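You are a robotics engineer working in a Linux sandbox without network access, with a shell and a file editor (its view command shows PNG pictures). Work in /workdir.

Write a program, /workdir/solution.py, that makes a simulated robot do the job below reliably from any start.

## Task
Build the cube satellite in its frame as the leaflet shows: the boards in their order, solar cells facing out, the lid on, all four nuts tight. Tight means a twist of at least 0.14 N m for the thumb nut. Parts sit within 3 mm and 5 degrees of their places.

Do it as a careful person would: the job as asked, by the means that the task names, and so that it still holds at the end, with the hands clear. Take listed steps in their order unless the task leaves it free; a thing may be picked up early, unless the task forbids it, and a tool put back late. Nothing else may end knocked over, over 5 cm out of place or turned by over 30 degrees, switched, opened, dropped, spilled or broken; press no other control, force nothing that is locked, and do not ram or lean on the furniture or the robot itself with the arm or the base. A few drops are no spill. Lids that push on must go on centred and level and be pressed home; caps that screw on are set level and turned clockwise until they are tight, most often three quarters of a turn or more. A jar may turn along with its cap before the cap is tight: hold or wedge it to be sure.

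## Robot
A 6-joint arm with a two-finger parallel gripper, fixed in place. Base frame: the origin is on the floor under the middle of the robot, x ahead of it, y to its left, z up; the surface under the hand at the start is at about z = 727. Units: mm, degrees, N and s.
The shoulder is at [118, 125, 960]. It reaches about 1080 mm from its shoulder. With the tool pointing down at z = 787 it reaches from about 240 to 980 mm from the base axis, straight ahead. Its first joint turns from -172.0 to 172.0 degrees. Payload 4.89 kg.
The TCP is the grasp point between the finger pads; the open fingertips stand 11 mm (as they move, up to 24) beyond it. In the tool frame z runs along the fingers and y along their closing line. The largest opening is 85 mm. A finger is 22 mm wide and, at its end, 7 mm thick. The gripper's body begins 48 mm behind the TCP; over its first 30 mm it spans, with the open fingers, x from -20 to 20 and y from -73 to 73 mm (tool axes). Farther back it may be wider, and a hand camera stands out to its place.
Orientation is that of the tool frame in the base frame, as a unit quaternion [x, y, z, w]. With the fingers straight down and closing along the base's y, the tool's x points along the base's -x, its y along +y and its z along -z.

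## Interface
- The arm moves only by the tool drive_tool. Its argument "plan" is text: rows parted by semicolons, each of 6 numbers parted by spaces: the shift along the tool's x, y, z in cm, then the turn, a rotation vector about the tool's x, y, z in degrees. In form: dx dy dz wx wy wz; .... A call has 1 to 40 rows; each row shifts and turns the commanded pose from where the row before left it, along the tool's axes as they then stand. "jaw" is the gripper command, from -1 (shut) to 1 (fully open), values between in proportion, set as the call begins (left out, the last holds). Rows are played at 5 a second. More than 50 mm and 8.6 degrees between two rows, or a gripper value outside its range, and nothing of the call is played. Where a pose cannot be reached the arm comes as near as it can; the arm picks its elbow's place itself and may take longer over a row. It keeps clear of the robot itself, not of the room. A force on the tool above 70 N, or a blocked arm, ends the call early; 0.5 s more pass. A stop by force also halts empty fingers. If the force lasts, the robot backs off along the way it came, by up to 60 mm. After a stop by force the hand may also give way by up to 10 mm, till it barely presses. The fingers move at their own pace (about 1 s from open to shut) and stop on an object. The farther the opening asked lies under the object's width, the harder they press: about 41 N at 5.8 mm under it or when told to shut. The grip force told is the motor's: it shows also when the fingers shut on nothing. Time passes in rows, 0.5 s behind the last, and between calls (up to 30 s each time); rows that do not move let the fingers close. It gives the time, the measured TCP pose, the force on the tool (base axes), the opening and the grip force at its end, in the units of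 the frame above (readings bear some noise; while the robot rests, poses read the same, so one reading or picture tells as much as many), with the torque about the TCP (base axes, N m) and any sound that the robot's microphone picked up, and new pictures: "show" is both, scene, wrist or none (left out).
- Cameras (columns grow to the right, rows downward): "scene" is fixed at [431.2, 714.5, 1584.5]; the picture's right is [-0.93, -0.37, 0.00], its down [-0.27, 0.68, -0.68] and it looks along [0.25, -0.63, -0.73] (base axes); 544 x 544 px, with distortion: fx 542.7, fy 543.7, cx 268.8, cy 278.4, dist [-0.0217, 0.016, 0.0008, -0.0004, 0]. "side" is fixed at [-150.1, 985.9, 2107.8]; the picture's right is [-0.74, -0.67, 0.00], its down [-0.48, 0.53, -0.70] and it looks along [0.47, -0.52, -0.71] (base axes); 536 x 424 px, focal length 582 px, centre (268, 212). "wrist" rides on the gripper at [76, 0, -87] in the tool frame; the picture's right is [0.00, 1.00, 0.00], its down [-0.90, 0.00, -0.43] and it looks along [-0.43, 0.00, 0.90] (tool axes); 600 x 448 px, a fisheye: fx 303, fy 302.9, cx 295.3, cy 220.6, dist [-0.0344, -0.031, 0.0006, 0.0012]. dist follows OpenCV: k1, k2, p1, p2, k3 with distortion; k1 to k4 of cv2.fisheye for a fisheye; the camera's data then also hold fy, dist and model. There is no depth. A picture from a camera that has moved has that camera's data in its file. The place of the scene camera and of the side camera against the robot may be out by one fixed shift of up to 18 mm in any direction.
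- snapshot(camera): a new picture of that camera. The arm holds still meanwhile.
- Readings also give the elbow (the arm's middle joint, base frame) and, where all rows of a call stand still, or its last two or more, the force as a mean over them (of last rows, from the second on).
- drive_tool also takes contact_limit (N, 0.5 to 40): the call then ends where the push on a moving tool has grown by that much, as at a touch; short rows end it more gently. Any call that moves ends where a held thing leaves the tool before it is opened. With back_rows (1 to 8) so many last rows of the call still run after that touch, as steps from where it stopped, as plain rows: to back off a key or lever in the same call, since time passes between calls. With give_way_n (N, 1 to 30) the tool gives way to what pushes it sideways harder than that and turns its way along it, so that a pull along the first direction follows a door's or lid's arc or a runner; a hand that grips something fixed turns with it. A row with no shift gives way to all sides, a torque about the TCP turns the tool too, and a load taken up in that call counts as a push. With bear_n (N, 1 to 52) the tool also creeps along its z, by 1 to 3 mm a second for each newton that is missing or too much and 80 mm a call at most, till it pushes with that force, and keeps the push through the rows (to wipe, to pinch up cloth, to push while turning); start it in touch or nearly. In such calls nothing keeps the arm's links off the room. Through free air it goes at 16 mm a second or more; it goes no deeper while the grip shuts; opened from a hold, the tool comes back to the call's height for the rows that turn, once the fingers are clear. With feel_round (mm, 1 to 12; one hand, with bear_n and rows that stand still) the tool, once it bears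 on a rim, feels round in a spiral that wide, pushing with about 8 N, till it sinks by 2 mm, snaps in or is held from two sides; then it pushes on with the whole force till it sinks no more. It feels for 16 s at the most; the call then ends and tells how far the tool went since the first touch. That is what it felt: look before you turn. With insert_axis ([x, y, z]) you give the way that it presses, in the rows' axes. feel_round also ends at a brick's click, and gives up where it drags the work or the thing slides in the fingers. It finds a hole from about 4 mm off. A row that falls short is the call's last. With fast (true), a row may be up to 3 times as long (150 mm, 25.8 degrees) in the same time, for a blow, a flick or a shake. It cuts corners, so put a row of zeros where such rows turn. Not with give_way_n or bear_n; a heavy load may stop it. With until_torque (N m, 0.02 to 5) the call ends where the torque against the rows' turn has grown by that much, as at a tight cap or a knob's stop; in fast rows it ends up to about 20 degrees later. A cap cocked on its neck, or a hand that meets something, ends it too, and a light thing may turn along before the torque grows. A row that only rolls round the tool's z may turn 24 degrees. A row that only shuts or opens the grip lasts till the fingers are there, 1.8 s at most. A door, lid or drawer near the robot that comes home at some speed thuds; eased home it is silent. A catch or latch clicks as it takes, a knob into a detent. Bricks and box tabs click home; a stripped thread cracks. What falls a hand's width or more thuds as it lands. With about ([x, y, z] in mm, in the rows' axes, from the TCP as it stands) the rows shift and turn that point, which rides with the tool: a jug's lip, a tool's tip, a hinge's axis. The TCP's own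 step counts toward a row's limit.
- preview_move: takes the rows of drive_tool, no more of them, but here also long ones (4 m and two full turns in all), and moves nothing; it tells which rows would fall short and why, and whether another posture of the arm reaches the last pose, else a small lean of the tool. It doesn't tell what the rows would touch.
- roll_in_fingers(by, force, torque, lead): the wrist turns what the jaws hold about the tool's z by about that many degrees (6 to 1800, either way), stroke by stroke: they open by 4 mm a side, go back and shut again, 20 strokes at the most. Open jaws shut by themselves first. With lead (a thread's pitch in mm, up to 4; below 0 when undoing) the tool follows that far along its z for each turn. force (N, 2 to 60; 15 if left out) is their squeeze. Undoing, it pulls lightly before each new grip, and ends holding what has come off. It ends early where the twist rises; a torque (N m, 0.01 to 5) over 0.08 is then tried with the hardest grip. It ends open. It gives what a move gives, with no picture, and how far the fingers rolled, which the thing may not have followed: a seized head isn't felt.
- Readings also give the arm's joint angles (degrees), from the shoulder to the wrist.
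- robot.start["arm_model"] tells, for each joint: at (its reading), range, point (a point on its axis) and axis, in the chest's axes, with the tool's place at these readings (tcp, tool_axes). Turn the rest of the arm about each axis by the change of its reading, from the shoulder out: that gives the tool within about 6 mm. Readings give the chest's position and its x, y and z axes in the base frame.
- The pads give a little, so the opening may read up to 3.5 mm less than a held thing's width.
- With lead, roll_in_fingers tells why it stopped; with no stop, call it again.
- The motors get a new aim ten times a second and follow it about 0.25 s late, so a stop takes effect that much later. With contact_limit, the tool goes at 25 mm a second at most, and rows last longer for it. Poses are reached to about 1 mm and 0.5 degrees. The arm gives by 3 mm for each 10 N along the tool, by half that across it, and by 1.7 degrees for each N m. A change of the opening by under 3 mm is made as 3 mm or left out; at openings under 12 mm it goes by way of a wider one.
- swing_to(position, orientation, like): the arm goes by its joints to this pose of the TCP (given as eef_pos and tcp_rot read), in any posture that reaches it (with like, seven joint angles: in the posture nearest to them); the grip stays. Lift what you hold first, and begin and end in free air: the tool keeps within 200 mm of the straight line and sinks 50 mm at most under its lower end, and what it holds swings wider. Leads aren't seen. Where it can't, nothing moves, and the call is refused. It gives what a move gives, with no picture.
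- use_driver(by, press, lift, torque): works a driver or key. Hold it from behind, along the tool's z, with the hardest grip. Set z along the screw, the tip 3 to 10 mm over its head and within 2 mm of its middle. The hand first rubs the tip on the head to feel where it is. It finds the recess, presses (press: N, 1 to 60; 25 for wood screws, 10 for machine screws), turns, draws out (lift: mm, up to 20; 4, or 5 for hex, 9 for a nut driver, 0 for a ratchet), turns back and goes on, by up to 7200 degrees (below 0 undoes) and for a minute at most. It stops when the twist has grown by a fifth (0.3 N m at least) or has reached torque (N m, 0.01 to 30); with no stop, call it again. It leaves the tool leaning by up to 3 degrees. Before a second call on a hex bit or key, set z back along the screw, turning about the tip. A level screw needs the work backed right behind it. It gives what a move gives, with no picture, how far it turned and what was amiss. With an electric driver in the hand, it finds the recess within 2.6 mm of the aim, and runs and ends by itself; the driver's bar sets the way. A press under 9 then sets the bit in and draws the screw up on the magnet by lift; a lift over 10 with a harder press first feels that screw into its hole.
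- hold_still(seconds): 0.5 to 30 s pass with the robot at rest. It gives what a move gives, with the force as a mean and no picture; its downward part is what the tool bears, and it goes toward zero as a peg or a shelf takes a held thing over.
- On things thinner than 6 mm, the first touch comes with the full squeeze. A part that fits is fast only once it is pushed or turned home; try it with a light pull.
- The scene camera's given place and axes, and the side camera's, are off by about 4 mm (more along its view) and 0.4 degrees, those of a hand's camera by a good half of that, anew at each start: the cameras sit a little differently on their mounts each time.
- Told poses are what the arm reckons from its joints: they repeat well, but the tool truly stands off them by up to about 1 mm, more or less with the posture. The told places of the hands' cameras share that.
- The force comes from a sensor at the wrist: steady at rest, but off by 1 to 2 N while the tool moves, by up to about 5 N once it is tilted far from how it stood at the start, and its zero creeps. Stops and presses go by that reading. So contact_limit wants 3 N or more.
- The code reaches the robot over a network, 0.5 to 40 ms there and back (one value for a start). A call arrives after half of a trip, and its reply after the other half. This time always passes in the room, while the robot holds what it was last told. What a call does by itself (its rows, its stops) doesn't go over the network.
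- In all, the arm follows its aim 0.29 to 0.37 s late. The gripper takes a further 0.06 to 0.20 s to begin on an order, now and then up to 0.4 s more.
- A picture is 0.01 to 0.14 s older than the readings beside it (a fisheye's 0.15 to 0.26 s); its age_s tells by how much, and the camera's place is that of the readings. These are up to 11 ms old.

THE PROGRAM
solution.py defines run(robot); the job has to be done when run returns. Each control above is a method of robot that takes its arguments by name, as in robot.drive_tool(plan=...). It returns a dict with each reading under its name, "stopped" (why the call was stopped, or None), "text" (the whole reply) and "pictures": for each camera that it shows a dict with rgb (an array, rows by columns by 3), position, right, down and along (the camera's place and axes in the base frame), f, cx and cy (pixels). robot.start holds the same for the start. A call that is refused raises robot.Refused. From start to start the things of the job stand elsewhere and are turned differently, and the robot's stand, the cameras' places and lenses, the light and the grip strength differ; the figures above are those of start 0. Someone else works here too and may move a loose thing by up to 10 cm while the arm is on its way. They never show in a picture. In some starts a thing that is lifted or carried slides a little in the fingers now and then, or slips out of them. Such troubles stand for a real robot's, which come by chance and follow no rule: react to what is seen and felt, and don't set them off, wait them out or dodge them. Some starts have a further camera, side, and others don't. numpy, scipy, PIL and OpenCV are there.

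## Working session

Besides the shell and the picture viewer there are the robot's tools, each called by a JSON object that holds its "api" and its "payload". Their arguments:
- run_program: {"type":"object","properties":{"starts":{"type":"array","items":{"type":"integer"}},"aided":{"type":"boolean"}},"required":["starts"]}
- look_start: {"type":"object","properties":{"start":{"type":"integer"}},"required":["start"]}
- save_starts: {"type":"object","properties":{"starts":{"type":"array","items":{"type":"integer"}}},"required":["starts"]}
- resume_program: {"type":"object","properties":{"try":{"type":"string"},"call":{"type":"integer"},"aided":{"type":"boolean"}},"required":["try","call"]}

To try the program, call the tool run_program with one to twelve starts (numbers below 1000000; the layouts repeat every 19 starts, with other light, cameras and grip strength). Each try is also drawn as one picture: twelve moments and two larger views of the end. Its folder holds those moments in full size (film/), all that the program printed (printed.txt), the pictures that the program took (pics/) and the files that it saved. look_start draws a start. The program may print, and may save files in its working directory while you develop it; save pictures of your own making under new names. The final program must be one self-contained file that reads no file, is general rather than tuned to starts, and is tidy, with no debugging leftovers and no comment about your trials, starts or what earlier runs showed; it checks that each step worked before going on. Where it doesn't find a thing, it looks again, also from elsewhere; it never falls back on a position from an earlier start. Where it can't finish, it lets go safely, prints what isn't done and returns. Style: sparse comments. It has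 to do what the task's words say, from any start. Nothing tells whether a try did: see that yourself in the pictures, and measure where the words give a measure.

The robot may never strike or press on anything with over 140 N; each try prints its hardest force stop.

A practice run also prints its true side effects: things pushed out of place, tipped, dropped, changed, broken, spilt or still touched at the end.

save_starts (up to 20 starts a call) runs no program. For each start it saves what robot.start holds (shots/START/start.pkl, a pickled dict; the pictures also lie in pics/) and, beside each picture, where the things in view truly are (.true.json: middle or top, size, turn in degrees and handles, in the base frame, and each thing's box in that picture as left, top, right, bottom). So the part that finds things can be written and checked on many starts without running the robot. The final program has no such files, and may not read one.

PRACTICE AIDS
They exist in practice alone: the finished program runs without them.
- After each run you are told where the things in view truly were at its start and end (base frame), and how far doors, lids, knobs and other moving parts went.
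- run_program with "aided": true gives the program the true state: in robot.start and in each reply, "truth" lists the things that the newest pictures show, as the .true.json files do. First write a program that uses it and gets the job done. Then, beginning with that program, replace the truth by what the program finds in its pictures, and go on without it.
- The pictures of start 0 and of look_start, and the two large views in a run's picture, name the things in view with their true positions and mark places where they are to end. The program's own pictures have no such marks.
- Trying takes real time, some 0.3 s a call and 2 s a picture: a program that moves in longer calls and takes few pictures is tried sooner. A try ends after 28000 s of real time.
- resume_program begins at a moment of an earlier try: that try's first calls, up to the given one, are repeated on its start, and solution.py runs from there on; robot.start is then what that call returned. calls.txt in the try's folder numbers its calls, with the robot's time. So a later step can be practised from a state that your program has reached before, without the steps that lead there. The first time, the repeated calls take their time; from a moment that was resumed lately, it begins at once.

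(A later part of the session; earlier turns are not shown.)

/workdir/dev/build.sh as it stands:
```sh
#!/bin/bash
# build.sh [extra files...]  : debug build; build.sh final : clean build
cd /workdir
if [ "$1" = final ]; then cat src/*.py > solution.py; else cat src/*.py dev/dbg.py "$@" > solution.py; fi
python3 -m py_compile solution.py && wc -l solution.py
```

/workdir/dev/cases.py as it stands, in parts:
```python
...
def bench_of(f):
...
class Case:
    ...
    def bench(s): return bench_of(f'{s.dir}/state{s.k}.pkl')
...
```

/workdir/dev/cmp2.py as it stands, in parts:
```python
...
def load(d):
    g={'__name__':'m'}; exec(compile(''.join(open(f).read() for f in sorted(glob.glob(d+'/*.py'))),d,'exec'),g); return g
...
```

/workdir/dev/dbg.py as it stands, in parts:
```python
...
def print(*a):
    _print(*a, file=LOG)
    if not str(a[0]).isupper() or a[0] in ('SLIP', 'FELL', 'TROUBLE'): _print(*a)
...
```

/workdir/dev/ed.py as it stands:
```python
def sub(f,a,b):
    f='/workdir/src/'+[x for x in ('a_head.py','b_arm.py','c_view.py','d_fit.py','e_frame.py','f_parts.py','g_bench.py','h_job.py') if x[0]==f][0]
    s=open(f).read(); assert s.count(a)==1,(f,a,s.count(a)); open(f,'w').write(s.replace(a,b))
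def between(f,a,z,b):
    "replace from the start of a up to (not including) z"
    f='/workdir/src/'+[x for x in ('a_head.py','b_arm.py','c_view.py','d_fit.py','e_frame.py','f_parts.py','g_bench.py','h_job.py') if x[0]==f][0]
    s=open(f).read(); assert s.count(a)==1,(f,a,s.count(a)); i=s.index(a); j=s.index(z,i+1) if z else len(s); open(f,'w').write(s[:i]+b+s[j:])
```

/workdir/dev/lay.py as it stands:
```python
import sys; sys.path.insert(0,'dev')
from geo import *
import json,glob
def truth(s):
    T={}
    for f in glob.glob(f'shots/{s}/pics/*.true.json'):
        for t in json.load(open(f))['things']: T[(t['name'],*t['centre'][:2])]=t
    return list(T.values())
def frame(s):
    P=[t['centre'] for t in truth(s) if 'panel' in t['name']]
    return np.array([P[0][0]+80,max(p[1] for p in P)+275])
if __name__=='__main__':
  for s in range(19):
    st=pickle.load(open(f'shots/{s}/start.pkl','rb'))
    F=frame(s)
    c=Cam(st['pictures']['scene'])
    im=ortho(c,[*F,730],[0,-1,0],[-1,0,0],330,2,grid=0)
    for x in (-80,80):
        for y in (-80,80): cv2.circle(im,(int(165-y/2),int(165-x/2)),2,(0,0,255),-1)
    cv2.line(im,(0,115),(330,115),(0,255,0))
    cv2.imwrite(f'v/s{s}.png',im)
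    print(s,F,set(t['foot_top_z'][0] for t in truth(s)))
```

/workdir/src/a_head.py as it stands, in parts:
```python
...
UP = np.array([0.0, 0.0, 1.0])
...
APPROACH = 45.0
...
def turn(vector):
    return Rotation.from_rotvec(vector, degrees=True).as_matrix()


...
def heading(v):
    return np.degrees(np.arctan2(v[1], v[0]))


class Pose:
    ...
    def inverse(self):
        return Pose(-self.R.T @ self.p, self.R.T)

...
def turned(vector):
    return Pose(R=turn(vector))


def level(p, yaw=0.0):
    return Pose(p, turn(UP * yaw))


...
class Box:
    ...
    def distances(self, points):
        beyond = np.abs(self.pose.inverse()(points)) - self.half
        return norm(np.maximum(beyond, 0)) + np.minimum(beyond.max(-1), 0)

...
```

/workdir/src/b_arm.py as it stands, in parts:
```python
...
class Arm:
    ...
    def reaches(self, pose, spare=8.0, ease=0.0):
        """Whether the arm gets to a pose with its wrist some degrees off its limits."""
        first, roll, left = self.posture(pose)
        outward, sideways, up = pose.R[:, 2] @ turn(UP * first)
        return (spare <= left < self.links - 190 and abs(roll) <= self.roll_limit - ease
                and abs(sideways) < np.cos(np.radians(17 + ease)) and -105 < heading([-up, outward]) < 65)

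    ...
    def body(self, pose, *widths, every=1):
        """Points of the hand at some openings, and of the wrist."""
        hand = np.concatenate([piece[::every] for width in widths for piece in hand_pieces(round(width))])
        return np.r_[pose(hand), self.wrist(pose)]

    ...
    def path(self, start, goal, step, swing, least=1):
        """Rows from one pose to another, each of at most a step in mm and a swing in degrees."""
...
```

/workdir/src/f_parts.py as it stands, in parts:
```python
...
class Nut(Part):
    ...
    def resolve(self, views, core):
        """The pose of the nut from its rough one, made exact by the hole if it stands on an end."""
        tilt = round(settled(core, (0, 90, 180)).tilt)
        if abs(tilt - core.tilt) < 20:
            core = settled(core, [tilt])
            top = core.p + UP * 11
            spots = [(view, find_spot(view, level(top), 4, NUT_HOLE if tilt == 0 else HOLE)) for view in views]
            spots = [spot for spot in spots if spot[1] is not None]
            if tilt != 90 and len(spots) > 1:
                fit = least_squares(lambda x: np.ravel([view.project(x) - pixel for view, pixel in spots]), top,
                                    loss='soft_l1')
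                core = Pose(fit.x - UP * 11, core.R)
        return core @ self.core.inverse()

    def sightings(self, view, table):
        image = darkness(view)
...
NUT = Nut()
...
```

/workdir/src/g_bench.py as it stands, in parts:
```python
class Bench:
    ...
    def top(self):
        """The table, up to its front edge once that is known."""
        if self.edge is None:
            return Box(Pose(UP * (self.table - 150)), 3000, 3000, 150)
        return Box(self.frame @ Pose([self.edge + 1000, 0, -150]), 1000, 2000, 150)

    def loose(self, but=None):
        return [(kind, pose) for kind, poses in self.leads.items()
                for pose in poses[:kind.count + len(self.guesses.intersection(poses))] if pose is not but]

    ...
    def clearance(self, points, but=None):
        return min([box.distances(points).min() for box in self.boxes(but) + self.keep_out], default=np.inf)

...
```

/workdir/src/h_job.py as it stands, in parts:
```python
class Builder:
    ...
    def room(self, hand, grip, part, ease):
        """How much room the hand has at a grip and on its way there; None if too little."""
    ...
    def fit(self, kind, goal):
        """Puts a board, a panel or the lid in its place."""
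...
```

```bash
cd /workdir && python dev/ev.py 042_start52 "gripped right" 0 22 40 | cut -c1-200
```

```text
STEP 8 434.3
FOUND thumb nut [-139.2 -159.    11. ] 0 0 
GRIP None 19 [ 0.  0. 34.] 180
445 screw_nut>pick>lower [726.1 -189.2 761.6] a [-0.1 0.1 -29.9] F [-0.5 -0.3 0.6] w 35.5 g 0.1 
446 screw_nut>pick>grip [726.1 -189.1 761.6] a [-0.1 0.1 -29.9] F [-0.5 -0.2 0.5] w 18.4 g 25.9 
449 screw_nut>enter>carry>travel [787.6 -119.8 872.5] a [-0.2 -0.1 -18.8] F [-0.4 -0.1 0.1] w 0.0 g 21.0 @ 5: the held thing left the tool
Trouble: a part slipped out of the fingers.
450 recover>let_go>grip [787.6 -119.8 872.1] a [-0.2 0. -18.8] F [-0.5 -0.2 -0.3] w 23.9 g 0.2 
451 recover>let_go [787.1 -119.5 917.2] a [-0.2 0. -18.8] F [-0.7 -0.2 -0.3] w 23.9 g 0.1 
STRAY thumb nut 0.57 [  83.8 -288.7    8. ] 83
STRAY thumb nut 0.39 [-50.2  28.3  24.1] 88
STRAY thumb nut 0.38 [-56.5 -22.1  17.7] 98
STRAY thumb nut 0.32 [ 134.9 -116.2   23.1] 73
STRAY thumb nut 0.29 [118.8 -30.8  21.1] 61
STRAY thumb nut 0.35 [-57.5  -3.4  18.3] 175
STRAY thumb nut 0.38 [-28.6 -48.2  24.5] 90
STRAY thumb nut 0.57 [-241.4  -22.3   17.5] 157
EXAMINE thumb nut 0.66 [  79.9 -289.2   10.9] 176 045_examine_round
FOUND thumb nut [  79.9 -289.2   10.9] 180 -29 fallen
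GRIP 90 19 [17.  0. -5.] 135
519 screw_nut>pick>lower [929.4 -310.6 753.7] a [-22. -39.6 -29.1] F [0.3 -0.5 0.4] w 35.5 g 0.1 
521 screw_nut>pick>grip [929.1 -310.6 755.] a [-22. -39.8 -29.] F [-0.4 -0.1 1.9] w 13.7 g 25.1 
Trouble: the thumb nut isn't gripped right.
522 recover>let_go>grip [929.7 -311.5 753.7] a [-22. -39.8 -29.] F [-0. -0.1 1.2] w 23.6 g 0.1 
523 recover>let_go [901.2 -295.1 785.7] a [-21.9 -39.9 -29.] F [0. -0.7 0.3] w 23.6 g 0.1 
STRAY thumb nut 0.69 [  82.3 -292.9   10.6] 176
STRAY thumb nut 0.39 [ 27.1 -50.   23.9] 85
STRAY thumb nut 0.38 [-30.7 -48.4  23.9] 90
STRAY thumb nut 0.32 [ -9.5 -49.4  24.1] 92
STRAY thumb nut 0.54 [-193.7 -212.    18.4] 155
STRAY thumb nut 0.21 [ 134.6 -117.4   24.1] 77
STRAY thumb nut 0.29 [  1.  -21.1 112.8] 179
STRAY thumb nut 0.22 [119.9 -28.9  23.3] 49
EXAMINE thumb nut 0.7 [  81.8 -293.    10.4] 175 053_examine_round
FOUND thumb nut [  81.8 -293.    10.4] 180 -25 fallen
GRIP 90 19 [17.  0. -5.] 135
592 screw_nut>pick>lower [936.2 -308.4 753.4] a [-36.9 -25.6 -55.2] F [-0.4 -0.3 0.7] w 35.5 g 0.0 
594 screw_nut>pick>grip [936.3 -308.3 753.9] a [-37. -25.6 -55.2] F [0. 0. 1.2] w 22.0 g 25.7 
614 screw_nut>put_down>lower [775.5 -227.1 756.1] a [45. 0.1 -90.] F [-0.5 2.3 3.] w 22.0 g 25.7 @ 9: touch
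615 screw_nut>put_down>release>grip [775.5 -227.2 756.1] a [45. 0.1 -90.] F [0.2 1.8 2.1] w 38.4 g 0.2 
616 screw_nut>put_down [775.1 -259. 787.6] a [45. 0. -90.1] F [0.3 2.2 0.7] w 38.4 g 0.1 
EXAMINE thumb nut 0.7 [ -89.3 -177.8    8.3] 91 057_examine_round
FOUND thumb nut [ -89.3 -177.8    8.3] 90 -86 fallen
GRIP 90 19 [20.  0. 15.] 175
652 screw_nut>pick>lower [771.5 -205.8 756.] a [-5.1 -0.5 3.9] F [-0.4 0.6 0.3] w 36.5 g 0.1 
654 screw_nut>pick>grip [771.5 -206. 756.2] a [-5.4 -0.2 3.9] F [-0.6 0.6 0.4] w 18.8 g 26.1 
659 screw_nut>put_down>lower [771.8 -210.7 755.6] a [0.2 0.1 0.2] F [-0.2 0.2 0.1] w 18.4 g 25.9 @ 10: touch
660 screw_nut>put_down>release>grip [771.8 -210.7 755.6] a [0.2 0. 0.2] F [-0.2 0.4 0.2] w 34.4 g 0.2 
662 screw_nut>put_down [772. -210.5 801.1] a [0.1 0. 0.2] F [-0.8 -0.2 -0.5] w 34.4 g 0.0 
EXAMINE thumb nut 0.7 [ -88.9 -182.5    8.2] 91 061_examine_round
FOUND thumb nut [ -88.9 -182.5    8.2] 90 -86 fallen
GRIP 90 19 [20.  0. 15.] 174
694 screw_nut>pick>lower [772.2 -210.8 755.1] a [-6.2 -0.6 4.2] F [-0.3 0. -0.4] w 36.5 g 0.0 
695 screw_nut>pick>grip [772.2 -210.8 755.] a [-6.2 -0.6 4.2] F [-0.2 -0.2 -0.4] w 18.8 g 25.8 
700 screw_nut>put_down>lower [771.8 -210.9 755.5] a [0.2 -0.1 0.2] F [-0.7 -0.3 0.3] w 18.4 g 25.4 @ 10: touch
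702 screw_nut>put_down>release>grip [771.8 -210.9 755.4] a [0.2 -0.1 0.2] F [-0.6 -0.2 0.6] w 34.4 g 0.0 
703 screw_nut>put_down [771.6 -210.9 800.3] a [0.2 -0.1 0.2] F [-0.1 -0.7 -0.6] w 34.4 g 0.0 
EXAMINE thumb nut 0.69 [ -89.  -178.2    8.3] 91 065_examine_round
FOUND thumb nut [ -89.  -178.2    8.3] 90 -86 fallen
GRIP 0 19 [20.  0. 24.] 145
738 screw_nut>pick>lower [761.3 -209.1 754.9] a [2.9 -34.8 4.1] F [0.2 -0.9 0.] w 36.5 g 0.0 
740 screw_nut>pick>grip [761.3 -209.1 754.9] a [2.9 -34.8 4.1] F [0.2 -0.8 0.4] w 18.8 g 25.8 
748 screw_nut>put_down>lower [755.6 -191.5 753.2] a [-55.1 0.1 89.8] F [-1.2 -0.2 0.6] w 18.8 g 26.1 @ 10: touch
```

```bash
cd /workdir && cat dev/load.py; cat dev/t19.py | head -40; python dev/ev.py 042_start52 "gripped right" 0 0 80 | tail -38 | cut -c1-170
```

```text
import sys,pickle,os,glob
_src=''.join(open(f).read() for f in sorted(glob.glob('/workdir/src/*.py')))
exec(compile(_src,'SRC','exec'))
np.set_printoptions(suppress=True, precision=2, linewidth=200)
NOM=Pose([76,0,-87],Rotation.from_matrix([[0,-0.9027,-0.4303],[1,0,0],[0,-0.4303,0.9027]]).as_matrix())
def ld(f,seat=None):
    d=pickle.load(open(f if f.endswith('.pkl') else f+'.pkl','rb'))
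    if 'o' in d: d.update(p=d['o']['eef_pos'],width=d['o']['grip_width'])
    if 'seat' in d: v=View(d['pic'],Pose(d['p'],d['R']),seat or Pose(*d['seat']),d['width'])
    else: v=View(d['pic'],Pose(d['p'],axes_of(d['pic'])@NOM.R.T),seat or NOM,d['width'])
    v.truth=d.get('truth'); v.mat=d.get('mat'); v.name=f.split('/')[-1].replace('.pkl',''); v.d=d
    return v
def bgr(im): return np.clip(im,0,255).astype(np.uint8)[:,:,::-1].copy() if im.ndim==3 else cv2.cvtColor(np.clip(im,0,255).astype(np.uint8),cv2.COLOR_GRAY2BGR)
def sheet(ims,cols,out='/workdir/v/a.png',names=None,scale=1):
    ims=[cv2.resize(i,None,fx=scale,fy=scale,interpolation=cv2.INTER_AREA if scale<1 else cv2.INTER_CUBIC) if scale!=1 else i.copy() for i in ims]
    for i,n in zip(ims,names or []): cv2.putText(i,str(n),(3,12),0,0.42,(0,0,255),1)
    h=max(i.shape[0] for i in ims); w=max(i.shape[1] for i in ims)
    ims=[cv2.copyMakeBorder(i,0,h-i.shape[0]+2,0,w-i.shape[1]+2,0) for i in ims]
    while len(ims)%cols: ims.append(np.zeros_like(ims[0]))
    cv2.imwrite(out,np.vstack([np.hstack(ims[i:i+cols]) for i in range(0,len(ims),cols)]))
import lay as _lay
def frame_of(s): return _lay.frame(s%19)
def things(s): return _lay.truth(s%19)
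CAL=pickle.load(open('/workdir/dev/cal.pkl','rb'))
def ldc(s,n): return ld(f'/workdir/ds/{s}/{n}',Pose(*CAL[s][2]))
def fpose(s): return level(CAL[s][0],CAL[s][1])
def gridded(v,pose,half,step,g=10):
    im=bgr(v.plan(pose,half,step)); ov=im.copy(); n=round(half/step)
    for t in range(-int(half//g)*g,int(half)+1,g):
        k=round(t/step)+n; c=(0,0,255) if t==0 else (0,200,0)
        cv2.line(ov,(k,0),(k,2*n),c); cv2.line(ov,(0,k),(2*n,k),c)
    return cv2.addWeighted(im,.7,ov,.3,0)
from t18 import *
v=[ld(f) for f in sorted(glob.glob('runs/036_start14/*_pick.pkl'))]
for x in v:
    if abs(x.width-36)<1.5:
        near=level([*x.tool.p[:2],x.d['frame'][0][2]])
        pose = best_outline(x, darkness(x), circle(9.5, 22), spread(near, 6, 1.5), (3.5,), 0.2)[1]
        m=spot_map(x,pose.raised(22),6,*NUT_HOLE)
        print(x.name,NUT.locate(x,near,6) is not None,np.round(detail(x,near,6),2),(pose.p-near.p).round(1),np.unravel_index(m.argmax(),m.shape))
for f in ('028_start4/057_pick','028_start4/056_glance','033_start28/040_glance','037_start13/069_pick','036_start12/080_pick','033_start26/039_pick'):
    x=ld('runs/'+f); near=level([*x.tool.p[:2],x.d['frame'][0][2]])
    pose = best_outline(x, darkness(x), circle(9.5, 22), spread(near, 6, 1.5), (3.5,), 0.2)[1]
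    m=spot_map(x,pose.raised(22),6,*NUT_HOLE); i,j=np.unravel_index(m.argmax(),m.shape); pose=pose@Pose([(i-24)/4,(j-24)/4,0])
    points, normals = circle(9.5, 22); far = normals @ (pose.p - x.camera.p) > 0
    print(f,[round(float(best_outline(x, darkness(x)+k*tinted(x,lambda r,g,b:r-g), (points[far], normals[far]), spread(pose, 0, 1), (2,), 0.15)[0]),2) for k in (0,0.5,1,1.5,2)])
EXAMINE thumb nut 0.74 [-109.7 -180.4   10. ] 3 069_examine_round
FOUND thumb nut [-109.3 -179.7   11.1] 0 3 fallen
GRIP None 19 [ 0.  0. 34.] 180
785 screw_nut>pick>lower [756.4 -209.7 760.8] a [-0.1 0.2 -27.2] F [0.1 0.2 0.3] w 36.5 g 0.0 
786 screw_nut>pick>grip [756.3 -209.7 760.7] a [0.3 -0.2 -27.2] F [-0. 0. 0.2] w 18.8 g 25.7 
795 screw_nut>enter>lower [895.4 -0.2 877.6] a [-0.2 -0.1 0.2] F [0. 0.4 -0.1] w 18.8 g 25.6 
OFFSET enter [ 0.2 -0.3  7.1] -0.0
796 screw_nut>enter>engaged [895.1 0.9 877.4] a [-0.2 0.2 0.1] F [-0.4 -3.4 -0.6] w 18.8 g 26.2 
798 screw_nut>enter>engaged [895.7 -0.7 877.7] a [0.5 0.3 0.2] F [-0.7 4.5 -0.2] w 18.8 g 26.0 
799 screw_nut>enter>engaged [895.6 -0.3 877.7] a [0.1 0.2 0.2] F [-0. 0.6 -0.3] w 18.8 g 25.8 
PUSH True
800 screw_nut>lower [895.2 0. 875.5] a [0.1 0.2 0.2] F [-0.2 -0.3 0.2] w 18.8 g 26.0 @ 2: touch
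801 screw_nut>release>grip [895.2 -0.1 875.5] a [0.1 0.2 0.2] F [0.1 -0.5 -0.1] w 27.9 g 0.0 
802 screw_nut>run_down>regrip_nut>grip [895.2 0. 875.5] a [0.1 0.2 0.2] F [0.2 -0.6 -0.1] w 27.9 g 0.1 
804 screw_nut>run_down>regrip_nut>roll [895.2 -0.5 875.3] a [-0. 0.3 141.] F [-0.2 -0.4 -0.8] w 27.9 g 0.1 
804 screw_nut>run_down>regrip_nut [894.8 0.2 876.6] a [-0.1 0.1 140.8] F [-0.4 -0.3 -0.6] w 27.9 g 0.1 
806 screw_nut>run_down>regrip_nut>grip [894.8 0.2 876.7] a [0.3 -0.1 140.8] F [0.1 0. -0.1] w 18.8 g 25.5 
810 screw_nut>run_down>roll [894.8 0.1 876.] a [-0.2 -0.2 -159.] F [0.1 -0.1 -0.4] w 18.8 g 26.3 
811 screw_nut>run_down>regrip_nut>grip [894.8 0.1 876.] a [-0.2 -0.2 -159.] F [0.2 -0.4 -0.6] w 27.9 g 0.1 
814 screw_nut>run_down>regrip_nut>roll [895.3 -0.2 875.9] a [0. -0. 140.6] F [0.2 0. -0.2] w 27.9 g 0.1 
815 screw_nut>run_down>regrip_nut [895.1 -0. 875.9] a [0. -0. 140.3] F [0.2 0. 0.2] w 27.9 g 0.1 
816 screw_nut>run_down>regrip_nut>grip [895.2 -0. 876.] a [0. -0. 140.5] F [0.1 0.1 -0.2] w 18.8 g 25.5 
821 screw_nut>run_down>roll [895.2 0.2 875.4] a [-0.1 -0.1 -159.2] F [2. 1. -2.7] w 18.8 g 25.7 
822 screw_nut>run_down>regrip_nut>grip [895.2 0.3 876.2] a [-0.1 -0.1 -159.2] F [-0.3 -0.4 -1.2] w 27.9 g 0.1 
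826 screw_nut>run_down>regrip_nut>roll [895.1 -0.1 876.5] a [-0. -0.1 141.] F [0.1 0.2 0.] w 27.9 g 0.0 
827 screw_nut>run_down>regrip_nut [895.1 -0.3 875.8] a [0. -0. 140.8] F [-0.4 0. -0.6] w 27.9 g 0.1 
828 screw_nut>run_down>regrip_nut>grip [895.2 -0.1 875.9] a [0.1 -0. 140.8] F [-0.2 0.3 -0.3] w 18.8 g 25.9 
832 screw_nut>run_down>roll [895.4 0.1 875.5] a [0.1 -0.5 -159.4] F [2.5 1.2 -0.3] w 18.8 g 26.0 
833 screw_nut>run_down>regrip_nut>grip [894.6 -0.4 876.4] a [0.2 0. -159.3] F [0.1 0.4 -1.2] w 27.9 g 0.1 
836 screw_nut>run_down>regrip_nut>roll [894.6 -0.3 876.1] a [0.1 0.2 140.7] F [-0.4 -0.6 -0.1] w 27.9 g 0.1 
837 screw_nut>run_down>regrip_nut [894.6 -0.3 876.1] a [0.1 0.2 140.7] F [-0.2 -0.5 -0.2] w 27.9 g 0.2 
838 screw_nut>run_down>regrip_nut>grip [895. 0.1 876.3] a [0.2 0.2 140.6] F [0.8 0.6 -0.2] w 18.8 g 25.5 
843 screw_nut>run_down>roll [895. 0.3 875.6] a [-0.2 0.1 -159.3] F [2.3 0.9 -2.] w 18.8 g 25.6 
845 screw_nut>run_down>regrip_nut>grip [895. 0.4 876.5] a [-0.2 -0. -159.2] F [0.3 -0. -1.5] w 27.9 g 0.0 
848 screw_nut>run_down>regrip_nut>roll [894.7 0.2 876.1] a [-0.1 0.1 141.1] F [0.5 -0.3 -1.3] w 27.9 g 0.1 
849 screw_nut>run_down>regrip_nut [894.8 0.2 876.] a [0. 0.1 140.8] F [0.3 -0.2 -1.1] w 27.9 g 0.1 
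850 screw_nut>run_down>regrip_nut>grip [894.8 0. 877.2] a [0.3 -0.2 140.8] F [0.1 0.6 -0.] w 18.8 g 26.1 
854 screw_nut>run_down>roll [895.4 0.2 876.5] a [-0.1 -0.2 -159.6] F [2.7 1.8 -0.4] w 18.4 g 26.1 
```

```bash
cd /workdir && grep -l "load_state\|state.*pkl" dev/*.py; sed -n 1,50p dev/cases.py
```

```text
dev/cases.py
dev/cmp2.py
dev/cmp3.py
dev/collect.py
dev/dbg.py
dev/drops.py
dev/t15.py
dev/x1.py
dev/x2.py
dev/x3.py
dev/x4.py
from load import *
KINDS={k.name:k for k in (BATTERY,COMPUTER,RADIO,LID,NUT,PANEL)}
def bench_of(f):
    d=pickle.load(open(f,'rb')); fallen=set()
    def rich(o):
        if isinstance(o,tuple) and o and isinstance(o[0],str):
            if o[0]=='Pose': return Pose(o[1],o[2])
            if o[0]=='Part': return KINDS[o[1]]
            x=Box.__new__(Box); x.pose,x.half=rich(o[1]),o[2]; return x
        if isinstance(o,list): return [rich(x) for x in o]
        if isinstance(o,dict): return {KINDS[k]:rich(v) for k,v in o.items()}
        return o
    b=Bench(None)
    for k,v in d['bench'].items(): setattr(b,k,rich(v))
    return b
class Case:
    def __init__(s,f):
        s.__dict__.update(pickle.load(open(f,'rb'))); s.dir=os.path.dirname(f); s.k=f.split('case')[-1][:-4]
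        s.name=s.dir.split('/')[-1].replace('_start','s')+'/'+s.k; s.kind=KINDS[s.kind]; s.centre=np.array(s.truth['centre'],float)
    def bench(s): return bench_of(f'{s.dir}/state{s.k}.pkl')
    def views(s,which): return [ld(glob.glob(f'{s.dir}/{n:03d}_*.pkl')[0]) for n in getattr(s,which)]
def cases(*pats): return [Case(f) for p in pats or ['*'] for f in sorted(glob.glob(f'/workdir/runs/{p}/case*.pkl'))]
def crop(v,p,half,size=200,im=None):
    c=v.project(p); r=half*303/norm(p-v.camera.p); k=size/2/r
    M=np.array([[k,0,size/2-k*c[0]],[0,k,size/2-k*c[1]]])
    return cv2.warpAffine(bgr(v.rgb) if im is None else bgr(im),M,(size,size),flags=cv2.INTER_LINEAR),M
if __name__=='__main__':
    ims=[];names=[]
    for c in cases(*sys.argv[1:]):
        vs=c.views('close'); ims+=[crop(v,c.centre,max(30,1.9*c.kind.half))[0] for v in vs]+[np.zeros((200,200,3),np.uint8)]*(4-len(vs)); names+=[c.name,str(c.truth['tilt']),'','']
    sheet(ims,8,names=names)
```

```bash
cd /workdir && sed -n 1,30p dev/x4.py
```

```text
def run(robot):
    b = load_state(robot, '/workdir/runs/037_start3/state5.pkl'); arm, bench = b.arm, b.bench
    near = bench.leads[PANEL].pop(0)
    core = Pose(bench.frame.p + [-131, -371.7, 27.5])
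    bench.guess(PANEL, [core @ PANEL.core.inverse()])
    arm.rise(bench.table + 240)
    goal = b.steps()[5][3]
    for k in range(6):
        pose = bench.find(PANEL); c = pose @ PANEL.core
        _print('at', (c.p - bench.frame.p).round(1), round(c.tilt), c.R[:, 2].round(2))
        if abs(c.R[2, 2]) > 0.995: break
        b.drag(PANEL, pose, goal)
```

```bash
cd /workdir && cat > dev/fake.py <<'E'
from cases import *
class FakeRobot:
    class Refused(Exception): pass
    def __init__(s,state):
        s.start=pickle.load(open(sorted(glob.glob('/workdir/shots/*/start.pkl'))[0],'rb'))
        s.start['arm_model']=pickle.load(open(state,'rb'))['model']
    def preview_move(s,plan): return {'text':''}
def builder_of(state):
    b=Builder(FakeRobot(state)); b.bench=bench_of(state); b.bench.arm=b.arm
    return b
E
cat > dev/t24.py <<'E'
from fake import *
b=builder_of('runs/042_start52/state8.pkl'); bench,arm=b.bench,b.arm
print([(k.name,(p.p-bench.frame.p).round()) for k,p in bench.loose()], bench.rack.p-bench.frame.p, bench.rack.yaw)
bench.leads[NUT].pop(0)
for tilt,z in ((90,8.3),(91,8.3),(92,8.3),(90,9.5)):
    core=Pose(bench.frame.p+[-89.3,-177.8,z],turn(UP*4)@turn([0,tilt,0])); pose=core@NUT.core.inverse()
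    for twin,grip in itertools.product(NUT.turns,NUT.grips):
        hand=pose@twin@grip.hand
        if grip.rest==0 and hand.R[2,2]<0.2 and hand.tilt>130:
            before=hand@Pose(-UP*APPROACH); there=arm.body(hand,grip.opening,grip.width)
            print(tilt,z,round(hand.tilt),round(grip.cost),round(hand.R[2,1],2),'reach',arm.reaches(hand,8),'top',bench.top().distances(there).min().round(1),'clear',bench.clearance(there).round(1),b.room(hand,grip,pose,0))
E
python dev/t24.py
```

```text
[('thumb nut', array([-140., -162.,    0.])), ('thumb nut', array([-197., -211.,    0.])), ('thumb nut', array([-242.,  -24.,    0.])), ('thumb nut', array([  81., -347.,    0.]))] [ -78.5  -343.46    5.  ] 0.26050191114127635
90 8.3 135 45 0.0 reach False top 0.5 clear 27.9 None
90 8.3 145 48 0.0 reach True top 2.0 clear 31.3 31.327337787177854
90 8.3 133 45 0.26 reach False top -4.8 clear 17.5 None
90 8.3 142 48 0.26 reach False top -3.3 clear 19.8 None
90 8.3 135 48 0.5 reach False top -8.8 clear 5.4 None
90 8.3 135 48 0.5 reach False top -8.8 clear 11.1 None
90 8.3 133 45 0.26 reach False top -4.8 clear 35.7 None
90 8.3 142 48 0.26 reach True top -3.3 clear 32.5 None
90 8.3 135 45 0.0 reach False top 0.5 clear 27.9 None
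90 8.3 145 48 0.0 reach True top 2.0 clear 31.3 31.327337787177854
90 8.3 133 45 -0.26 reach False top -4.8 clear 17.5 None
90 8.3 142 48 -0.26 reach False top -3.3 clear 19.8 None
90 8.3 135 48 -0.5 reach False top -8.8 clear 5.4 None
90 8.3 135 48 -0.5 reach True top -8.8 clear 11.1 None
90 8.3 133 45 -0.26 reach False top -4.8 clear 35.7 None
90 8.3 142 48 -0.26 reach True top -3.3 clear 32.5 None
91 8.3 134 45 0.0 reach False top 0.4 clear 27.5 None
91 8.3 144 48 0.0 reach True top 1.8 clear 31.0 30.96422797360607
91 8.3 132 45 0.26 reach False top -5.0 clear 17.0 None
91 8.3 141 48 0.26 reach False top -3.4 clear 19.3 None
91 8.3 134 48 0.5 reach False top -8.9 clear 4.8 None
91 8.3 134 48 0.5 reach False top -8.9 clear 10.4 None
91 8.3 132 45 0.26 reach False top -5.0 clear 35.9 None
91 8.3 141 48 0.26 reach True top -3.4 clear 32.5 None
91 8.3 134 45 0.0 reach False top 0.4 clear 27.5 None
91 8.3 144 48 0.0 reach True top 1.8 clear 31.0 30.96422797360607
91 8.3 132 45 -0.26 reach False top -5.0 clear 17.0 None
91 8.3 141 48 -0.26 reach False top -3.4 clear 19.3 None
91 8.3 134 48 -0.5 reach False top -8.9 clear 4.8 None
91 8.3 134 48 -0.5 reach True top -8.9 clear 10.4 None
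91 8.3 132 45 -0.26 reach False top -5.0 clear 35.9 None
91 8.3 141 48 -0.26 reach True top -3.4 clear 32.5 None
92 8.3 133 45 0.0 reach False top 0.3 clear 27.3 None
92 8.3 143 48 0.0 reach True top 1.7 clear 30.6 30.603660789876287
92 8.3 131 45 0.26 reach False top -5.1 clear 16.3 None
92 8.3 140 48 0.26 reach False top -3.6 clear 18.9 None
92 8.3 134 48 0.5 reach False top -9.1 clear 4.3 None
92 8.3 134 48 0.5 reach False top -9.1 clear 10.4 None
92 8.3 131 45 0.26 reach False top -5.1 clear 35.1 None
92 8.3 140 48 0.26 reach True top -3.6 clear 32.4 None
92 8.3 133 45 0.0 reach False top 0.3 clear 27.3 None
92 8.3 143 48 0.0 reach True top 1.7 clear 30.6 30.603660789876287
92 8.3 131 45 -0.26 reach False top -5.1 clear 16.3 None
92 8.3 140 48 -0.26 reach False top -3.6 clear 18.9 None
92 8.3 134 48 -0.5 reach False top -9.1 clear 4.3 None
92 8.3 134 48 -0.5 reach True top -9.1 clear 10.4 None
92 8.3 131 45 -0.26 reach False top -5.1 clear 35.1 None
92 8.3 140 48 -0.26 reach True top -3.6 clear 32.4 None
90 9.5 135 45 0.0 reach False top 1.7 clear 28.5 None
90 9.5 145 48 0.0 reach True top 3.2 clear 32.1 32.108536854750824
90 9.5 133 45 0.26 reach False top -3.6 clear 18.0 None
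90 9.5 142 48 0.26 reach False top -2.1 clear 20.6 None
90 9.5 135 48 0.5 reach False top -7.6 clear 6.4 None
90 9.5 135 48 0.5 reach False top -7.6 clear 11.8 None
90 9.5 133 45 0.26 reach False top -3.6 clear 35.7 None
90 9.5 142 48 0.26 reach True top -2.1 clear 32.5 None
90 9.5 135 45 0.0 reach False top 1.7 clear 28.5 None
90 9.5 145 48 0.0 reach True top 3.2 clear 32.1 32.108536854750824
90 9.5 133 45 -0.26 reach False top -3.6 clear 18.0 None
90 9.5 142 48 -0.26 reach False top -2.1 clear 20.6 None
90 9.5 135 48 -0.5 reach False top -7.6 clear 6.4 None
90 9.5 135 48 -0.5 reach True top -7.6 clear 11.8 None
90 9.5 133 45 -0.26 reach False top -3.6 clear 35.7 None
90 9.5 142 48 -0.26 reach True top -2.1 clear 32.5 None
```

```bash
cd /workdir && python - <<'E'
import sys; sys.path.insert(0,'dev')
from ed import *
sub('f',"""                core = Pose(fit.x - UP * 11, core.R)
        return core @ self.core.inverse()
""","""                core = Pose(fit.x - UP * 11, core.R)
        # The nut is round, so its y axis can be taken as level.
        return level(core.p, heading(core.R[:, 2])) @ turned([0, core.tilt, 0]) @ self.core.inverse()
""")
E
cat dev/mode.py dev/drops.py
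```

```text
SEED, ROWS = 2, (2, 13)
MODE = lambda rng: [3, 4, 5, 6]

# practice only: lets parts go on purpose soon after they are lifted, then lets the real recovery run
_drv = Arm.drive
SAB = dict(rows=None)
def _drive(self, rows, width=None, **o):
    if SAB['rows'] is not None and self.holding:
        n = SAB['rows']
        if n >= len(rows):
            SAB['rows'] -= len(rows)
        else:
            SAB['rows'] = None
            if n: _drv(self, rows[:n], width, **o)
            self.holding = False
            _drv(self, (rows[n:] + [STILL] * 3)[:3], self.width + 14)
            _drv(self, [STILL] * 5, 0, show='both')
            b = BUILDER[0]
            known = [(p @ kd.core).p for kd, p in b.bench.fitted + b.bench.loose() if kd is b.kind]
            T = [t for t in self.reply.get('truth', []) if b.kind.name in t['name'] and all(norm(t['centre'] - p) > 14 for p in known)]
            print('FELL', b.kind.name, [((t['centre'] - b.bench.frame.p).round().tolist(), t['tilt']) for t in T])
            raise Slipped('dropped on purpose')
    return _drv(self, rows, width, **o)
Arm.drive = _drive
def run(robot):
    b = Builder(robot); arm, bench = b.arm, b.bench
    rng = np.random.default_rng(SEED + int(abs(np.sum(robot.start['pictures']['wrist']['rgb'][::7, ::7].astype(int)))))
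    b.attempt(bench.find_frame); b.attempt(bench.survey)
    steps = b.steps()
    drops = MODE(rng)
    for k, step in enumerate(steps[:max(drops) + 1]):
        SAB['rows'] = int(rng.integers(*ROWS)) if k in drops else None
        save_state(b, f'state{k}.pkl'); print('STEP', k, step[0], arm.reply['time'])
        try:
            b.attempt(*step[1:])
        except (Trouble, Failure) as e:
            print('Stopped:', step[0], e); return
    print('All done.')
```

```bash
cd /workdir && cat > dev/mode.py <<'E'
SEED, ROWS = 5, (2, 13)
MODE = lambda rng: [8, 9, 10, 11]
E
dev/build.sh dev/mode.py dev/drops.py
```

```text
1992 solution.py
```

{"api": "run_program", "payload": {"starts": [50,52,1,5,9,13], "aided": true}}

```text
start 50: the program ran to its end; ended at 1464 s after 781 calls; force stops 0; side effects: none; picture: runs/043_start50/film.png
truly, at the start (base frame, mm): battery board middle [534.0, 206.0, 749.0], turned -135.0 degrees; computer board middle [636.0, 405.0, 747.0], turned -95.0 degrees; radio board middle [772.0, 128.0, 746.0], turned -169.0 degrees; solar panel middle [685.0, -305.0, 776.0], turned -180.0 degrees; solar panel middle [685.0, -351.0, 776.0], turned -180.0 degrees; solar panel middle [685.0, -399.0, 776.0], turned 180.0 degrees; solar panel middle [685.0, -445.0, 776.0], turned -180.0 degrees; antenna lid middle [579.0, -179.0, 735.0], turned 102.0 degrees; thumb nut middle [688.0, 205.0, 738.0], turned 90.0 degrees; thumb nut middle [657.0, 153.0, 738.0], turned 149.0 degrees; thumb nut middle [603.0, -42.0, 738.0], turned -25.0 degrees; thumb nut middle [852.0, -185.0, 738.0], turned 165.0 degrees
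truly, at the end (base frame, mm): battery board middle [765.0, -30.0, 765.0], turned -90.0 degrees; computer board middle [766.0, -30.0, 787.0], turned -90.0 degrees; radio board middle [765.0, -30.0, 810.0], turned -90.0 degrees; solar panel middle [812.0, -30.0, 787.0], turned 90.0 degrees; solar panel middle [765.0, 17.0, 787.0], turned -180.0 degrees; solar panel middle [765.0, -76.0, 787.0], turned 0.0 degrees; solar panel middle [719.0, -30.0, 787.0], turned -90.0 degrees; antenna lid middle [766.0, -30.0, 841.0], turned -90.0 degrees; thumb nut middle [735.0, -6.0, 848.0], turned -139.0 degrees; thumb nut middle [735.0, -54.0, 848.0], turned 126.0 degrees; thumb nut middle [795.0, 0.0, 848.0], turned -79.0 degrees; thumb nut middle [795.0, -60.0, 848.0], turned 177.0 degrees; leaflet middle [984.0, 98.0, 860.0], turned -81.0 degrees
Trouble: the radio board isn't gripped right.
FELL thumb nut [([-45.0, 13.0, 122.0], 0)]
Trouble: dropped on purpose.
FELL thumb nut [([-95.0, 149.0, 12.0], 0)]
Trouble: dropped on purpose.
FELL thumb nut [([85.0, -149.0, 12.0], 0)]
Trouble: dropped on purpose.
FELL thumb nut [([-63.0, 228.0, 12.0], 180)]
Trouble: dropped on purpose.
All done.

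start 52: the program ran to its end; ended at 1675 s after 975 calls; force stops 0; side effects: none; picture: runs/043_start52/film.png
truly, at the start (base frame, mm): battery board middle [840.0, 159.0, 749.0], turned 103.0 degrees; computer board middle [703.0, 280.0, 747.0], turned -8.0 degrees; radio board middle [684.0, 63.0, 746.0], turned -14.0 degrees; solar panel middle [785.0, -305.0, 776.0], turned -180.0 degrees; solar panel middle [785.0, -351.0, 776.0], turned -180.0 degrees; solar panel middle [785.0, -399.0, 776.0], turned 180.0 degrees; solar panel middle [785.0, -445.0, 776.0], turned -180.0 degrees; antenna lid middle [834.0, -193.0, 735.0], turned 72.0 degrees; thumb nut middle [726.0, -189.0, 738.0], turned -12.0 degrees; thumb nut middle [623.0, -51.0, 738.0], turned 1.0 degrees; thumb nut middle [949.0, -378.0, 738.0], turned -47.0 degrees; thumb nut middle [670.0, -240.0, 738.0], turned 126.0 degrees
truly, at the end (base frame, mm): battery board middle [865.0, -31.0, 765.0], turned -90.0 degrees; computer board middle [865.0, -30.0, 787.0], turned -90.0 degrees; radio board middle [865.0, -30.0, 810.0], turned -90.0 degrees; solar panel middle [912.0, -30.0, 787.0], turned 90.0 degrees; solar panel middle [865.0, 16.0, 787.0], turned -180.0 degrees; solar panel middle [865.0, -77.0, 787.0], turned 0.0 degrees; solar panel middle [819.0, -30.0, 787.0], turned -90.0 degrees; antenna lid middle [865.0, -31.0, 841.0], turned -90.0 degrees; thumb nut middle [895.0, 0.0, 848.0], turned -118.0 degrees; thumb nut middle [895.0, -60.0, 848.0], turned -4.0 degrees; thumb nut middle [835.0, -6.0, 848.0], turned -54.0 degrees; thumb nut middle [835.0, -54.0, 848.0], turned 95.0 degrees; leaflet middle [1069.0, 40.0, 860.0], turned -85.0 degrees
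Trouble: a part slipped out of the fingers.
Trouble: a part slipped out of the fingers.
FELL thumb nut [([-177.0, -251.0, 10.0], 90)]
Trouble: dropped on purpose.
FELL thumb nut [([-46.0, -40.0, 121.0], 0)]
Trouble: dropped on purpose.
FELL thumb nut [([-121.0, -26.0, 11.0], 0)]
Trouble: dropped on purpose.
FELL thumb nut [([-8.0, -260.0, 11.0], 0)]
Trouble: dropped on purpose.
All done.

start 1: the program ran to its end; ended at 6934 s after 3796 calls; force stops 0; side effects: none; picture: runs/043_start1/film.png
truly, at the start (base frame, mm): battery board middle [851.0, 287.0, 749.0], turned -40.0 degrees; computer board middle [828.0, 100.0, 747.0], turned 102.0 degrees; radio board middle [649.0, -80.0, 746.0], turned 1.0 degrees; solar panel middle [785.0, -305.0, 776.0], turned -180.0 degrees; solar panel middle [785.0, -351.0, 776.0], turned -180.0 degrees; solar panel middle [785.0, -399.0, 776.0], turned 180.0 degrees; solar panel middle [785.0, -445.0, 776.0], turned -180.0 degrees; antenna lid middle [815.0, -195.0, 735.0], turned -119.0 degrees; thumb nut middle [640.0, 132.0, 738.0], turned -72.0 degrees; thumb nut middle [914.0, 127.0, 738.0], turned 22.0 degrees; thumb nut middle [671.0, 195.0, 738.0], turned -134.0 degrees; thumb nut middle [733.0, -72.0, 738.0], turned 47.0 degrees
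truly, at the end (base frame, mm): battery board middle [866.0, -30.0, 765.0], turned -90.0 degrees; computer board middle [865.0, -30.0, 787.0], turned -90.0 degrees; radio board middle [865.0, -30.0, 810.0], turned -90.0 degrees; solar panel middle [912.0, -30.0, 787.0], turned 90.0 degrees; solar panel middle [866.0, 17.0, 787.0], turned -180.0 degrees; solar panel middle [865.0, -77.0, 787.0], turned 0.0 degrees; solar panel middle [819.0, -29.0, 787.0], turned -90.0 degrees; antenna lid middle [866.0, -30.0, 841.0], turned -90.0 degrees; thumb nut middle [640.0, 132.0, 738.0], turned -72.0 degrees; thumb nut middle [914.0, 127.0, 738.0], turned 22.0 degrees; thumb nut middle [895.0, 0.0, 848.0], turned -62.0 degrees; thumb nut middle [695.0, -70.0, 736.0], turned 120.0 degrees; leaflet middle [1076.0, 5.0, 860.0], turned -84.0 degrees
FELL thumb nut [([17.0, 178.0, 11.0], 180)]
Trouble: dropped on purpose.
Trouble: a part slipped out of the fingers.
FELL thumb nut [([-30.0, -24.0, 126.0], 0)]
Trouble: dropped on purpose.
Trouble: the thumb nut can't be taken the right way round.
Trouble: the thumb nut can't be taken the right way round.
Trouble: a part slipped out of the fingers.
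Trouble: the thumb nut can't be taken the right way round.
Trouble: the thumb nut can't be taken the right way round.
Trouble: the thumb nut can't be taken the right way round.
Trouble: the thumb nut can't be taken the right way round.
Trouble: the thumb nut can't be taken the right way round.
Trouble: the thumb nut can't be taken the right way round.
Stopped: nut 2 a step went wrong too often

start 5: the program ran to its end; ended at 1653 s after 968 calls; force stops 0; side effects: none; picture: runs/043_start5/film.png
truly, at the start (base frame, mm): battery board middle [599.0, 84.0, 749.0], turned 44.0 degrees; computer board middle [785.0, 256.0, 747.0], turned 109.0 degrees; radio board middle [775.0, 123.0, 746.0], turned -157.0 degrees; solar panel middle [685.0, -305.0, 776.0], turned 180.0 degrees; solar panel middle [685.0, -351.0, 776.0], turned 180.0 degrees; solar panel middle [685.0, -399.0, 776.0], turned 180.0 degrees; solar panel middle [685.0, -445.0, 776.0], turned 180.0 degrees; antenna lid middle [765.0, -191.0, 735.0], turned 104.0 degrees; thumb nut middle [667.0, -169.0, 738.0], turned -105.0 degrees; thumb nut middle [495.0, 199.0, 738.0], turned 18.0 degrees; thumb nut middle [619.0, -49.0, 738.0], turned -124.0 degrees; thumb nut middle [478.0, -111.0, 738.0], turned -41.0 degrees
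truly, at the end (base frame, mm): battery board middle [766.0, -30.0, 765.0], turned -90.0 degrees; computer board middle [765.0, -30.0, 787.0], turned -90.0 degrees; radio board middle [766.0, -30.0, 810.0], turned -90.0 degrees; solar panel middle [811.0, -30.0, 787.0], turned 90.0 degrees; solar panel middle [765.0, 16.0, 787.0], turned 180.0 degrees; solar panel middle [766.0, -77.0, 787.0], turned 0.0 degrees; solar panel middle [719.0, -31.0, 787.0], turned -90.0 degrees; antenna lid middle [765.0, -30.0, 841.0], turned -90.0 degrees; thumb nut middle [735.0, -6.0, 848.0], turned -8.0 degrees; thumb nut middle [795.0, 0.0, 848.0], turned -13.0 degrees; thumb nut middle [795.0, -60.0, 848.0], turned -167.0 degrees; thumb nut middle [735.0, -54.0, 848.0], turned -35.0 degrees; leaflet middle [973.0, 54.0, 860.0], turned -89.0 degrees
FELL thumb nut [([-169.0, 20.0, 11.0], 180)]
Trouble: dropped on purpose.
FELL thumb nut [([-126.0, -118.0, 10.0], 90)]
Trouble: dropped on purpose.
FELL thumb nut [([-68.0, -24.0, 20.0], 90)]
Trouble: dropped on purpose.
FELL thumb nut [([-77.0, -92.0, 11.0], 0)]
Trouble: dropped on purpose.
All done.

start 9: the program ran to its end; ended at 1547 s after 846 calls; force stops 0; side effects: none; picture: runs/043_start9/film.png
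truly, at the start (base frame, mm): battery board middle [746.0, 345.0, 749.0], turned -116.0 degrees; computer board middle [602.0, 509.0, 747.0], turned -147.0 degrees; radio board middle [627.0, 235.0, 746.0], turned 90.0 degrees; solar panel middle [685.0, -155.0, 776.0], turned -180.0 degrees; solar panel middle [685.0, -201.0, 776.0], turned -180.0 degrees; solar panel middle [685.0, -249.0, 776.0], turned 180.0 degrees; solar panel middle [685.0, -295.0, 776.0], turned -180.0 degrees; antenna lid middle [672.0, -62.0, 735.0], turned -108.0 degrees; thumb nut middle [648.0, 42.0, 738.0], turned 33.0 degrees; thumb nut middle [700.0, 213.0, 738.0], turned -100.0 degrees; thumb nut middle [587.0, 138.0, 738.0], turned -18.0 degrees; thumb nut middle [551.0, -65.0, 738.0], turned 156.0 degrees
truly, at the end (base frame, mm): battery board middle [765.0, 121.0, 765.0], turned -90.0 degrees; computer board middle [765.0, 121.0, 787.0], turned -90.0 degrees; radio board middle [766.0, 121.0, 810.0], turned -90.0 degrees; solar panel middle [812.0, 120.0, 787.0], turned 90.0 degrees; solar panel middle [766.0, 167.0, 787.0], turned -180.0 degrees; solar panel middle [765.0, 73.0, 787.0], turned 0.0 degrees; solar panel middle [718.0, 120.0, 787.0], turned -90.0 degrees; antenna lid middle [765.0, 121.0, 841.0], turned -90.0 degrees; thumb nut middle [795.0, 150.0, 848.0], turned 171.0 degrees; thumb nut middle [735.0, 144.0, 848.0], turned 126.0 degrees; thumb nut middle [735.0, 96.0, 848.0], turned -18.0 degrees; thumb nut middle [795.0, 90.0, 848.0], turned 150.0 degrees; leaflet middle [952.0, 118.0, 860.0], turned -83.0 degrees
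Trouble: a part slipped out of the fingers.
FELL thumb nut [([-100.0, -65.0, 11.0], 0)]
Trouble: dropped on purpose.
FELL thumb nut [([-147.0, 9.0, 11.0], 0)]
Trouble: dropped on purpose.
FELL thumb nut [([-59.0, -61.0, 21.0], 180)]
Trouble: dropped on purpose.
FELL thumb nut [([-66.0, 92.0, 11.0], 0)]
Trouble: dropped on purpose.
Trouble: the fingers don't get to the thumb nut.
Trouble: the fingers don't get to the thumb nut.
All done.

start 13: the program ran to its end; ended at 1459 s after 740 calls; force stops 0; side effects: cs nut1 on the floor; picture: runs/043_start13/film.png
truly, at the start (base frame, mm): battery board middle [664.0, 95.0, 749.0], turned -92.0 degrees; computer board middle [663.0, 377.0, 747.0], turned -166.0 degrees; radio board middle [943.0, 336.0, 746.0], turned -65.0 degrees; solar panel middle [735.0, -255.0, 776.0], turned -180.0 degrees; solar panel middle [735.0, -301.0, 776.0], turned -180.0 degrees; solar panel middle [735.0, -349.0, 776.0], turned 180.0 degrees; solar panel middle [735.0, -395.0, 776.0], turned -180.0 degrees; antenna lid middle [609.0, -29.0, 735.0], turned 94.0 degrees; thumb nut middle [545.0, 91.0, 738.0], turned 22.0 degrees; thumb nut middle [746.0, -178.0, 738.0], turned 99.0 degrees; thumb nut middle [728.0, -137.0, 738.0], turned 133.0 degrees; thumb nut middle [720.0, 221.0, 738.0], turned -28.0 degrees
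truly, at the end (base frame, mm): battery board middle [815.0, 20.0, 765.0], turned -90.0 degrees; computer board middle [816.0, 20.0, 787.0], turned -90.0 degrees; radio board middle [815.0, 20.0, 810.0], turned -90.0 degrees; solar panel middle [861.0, 20.0, 787.0], turned 90.0 degrees; solar panel middle [815.0, 66.0, 787.0], turned 180.0 degrees; solar panel middle [815.0, -26.0, 787.0], turned 0.0 degrees; solar panel middle [769.0, 20.0, 787.0], turned -90.0 degrees; antenna lid middle [816.0, 21.0, 841.0], turned -90.0 degrees; thumb nut middle [785.0, -4.0, 848.0], turned 0.0 degrees; thumb nut middle [415.0, -89.0, 15.0], turned -4.0 degrees; thumb nut middle [845.0, 50.0, 848.0], turned -170.0 degrees; thumb nut middle [845.0, -10.0, 848.0], turned -62.0 degrees
FELL thumb nut [([-34.0, -73.0, 22.0], 0)]
Trouble: dropped on purpose.
Trouble: the thumb nut isn't gripped right.
FELL thumb nut [([-30.0, -24.0, 127.0], 0)]
Trouble: dropped on purpose.
Trouble: a part slipped out of the fingers.
FELL thumb nut [([-400.0, -109.0, -711.0], 90), ([-11.0, 46.0, 122.0], 0)]
Trouble: dropped on purpose.
Stopped: nut 4 no thumb nut is to be found
```

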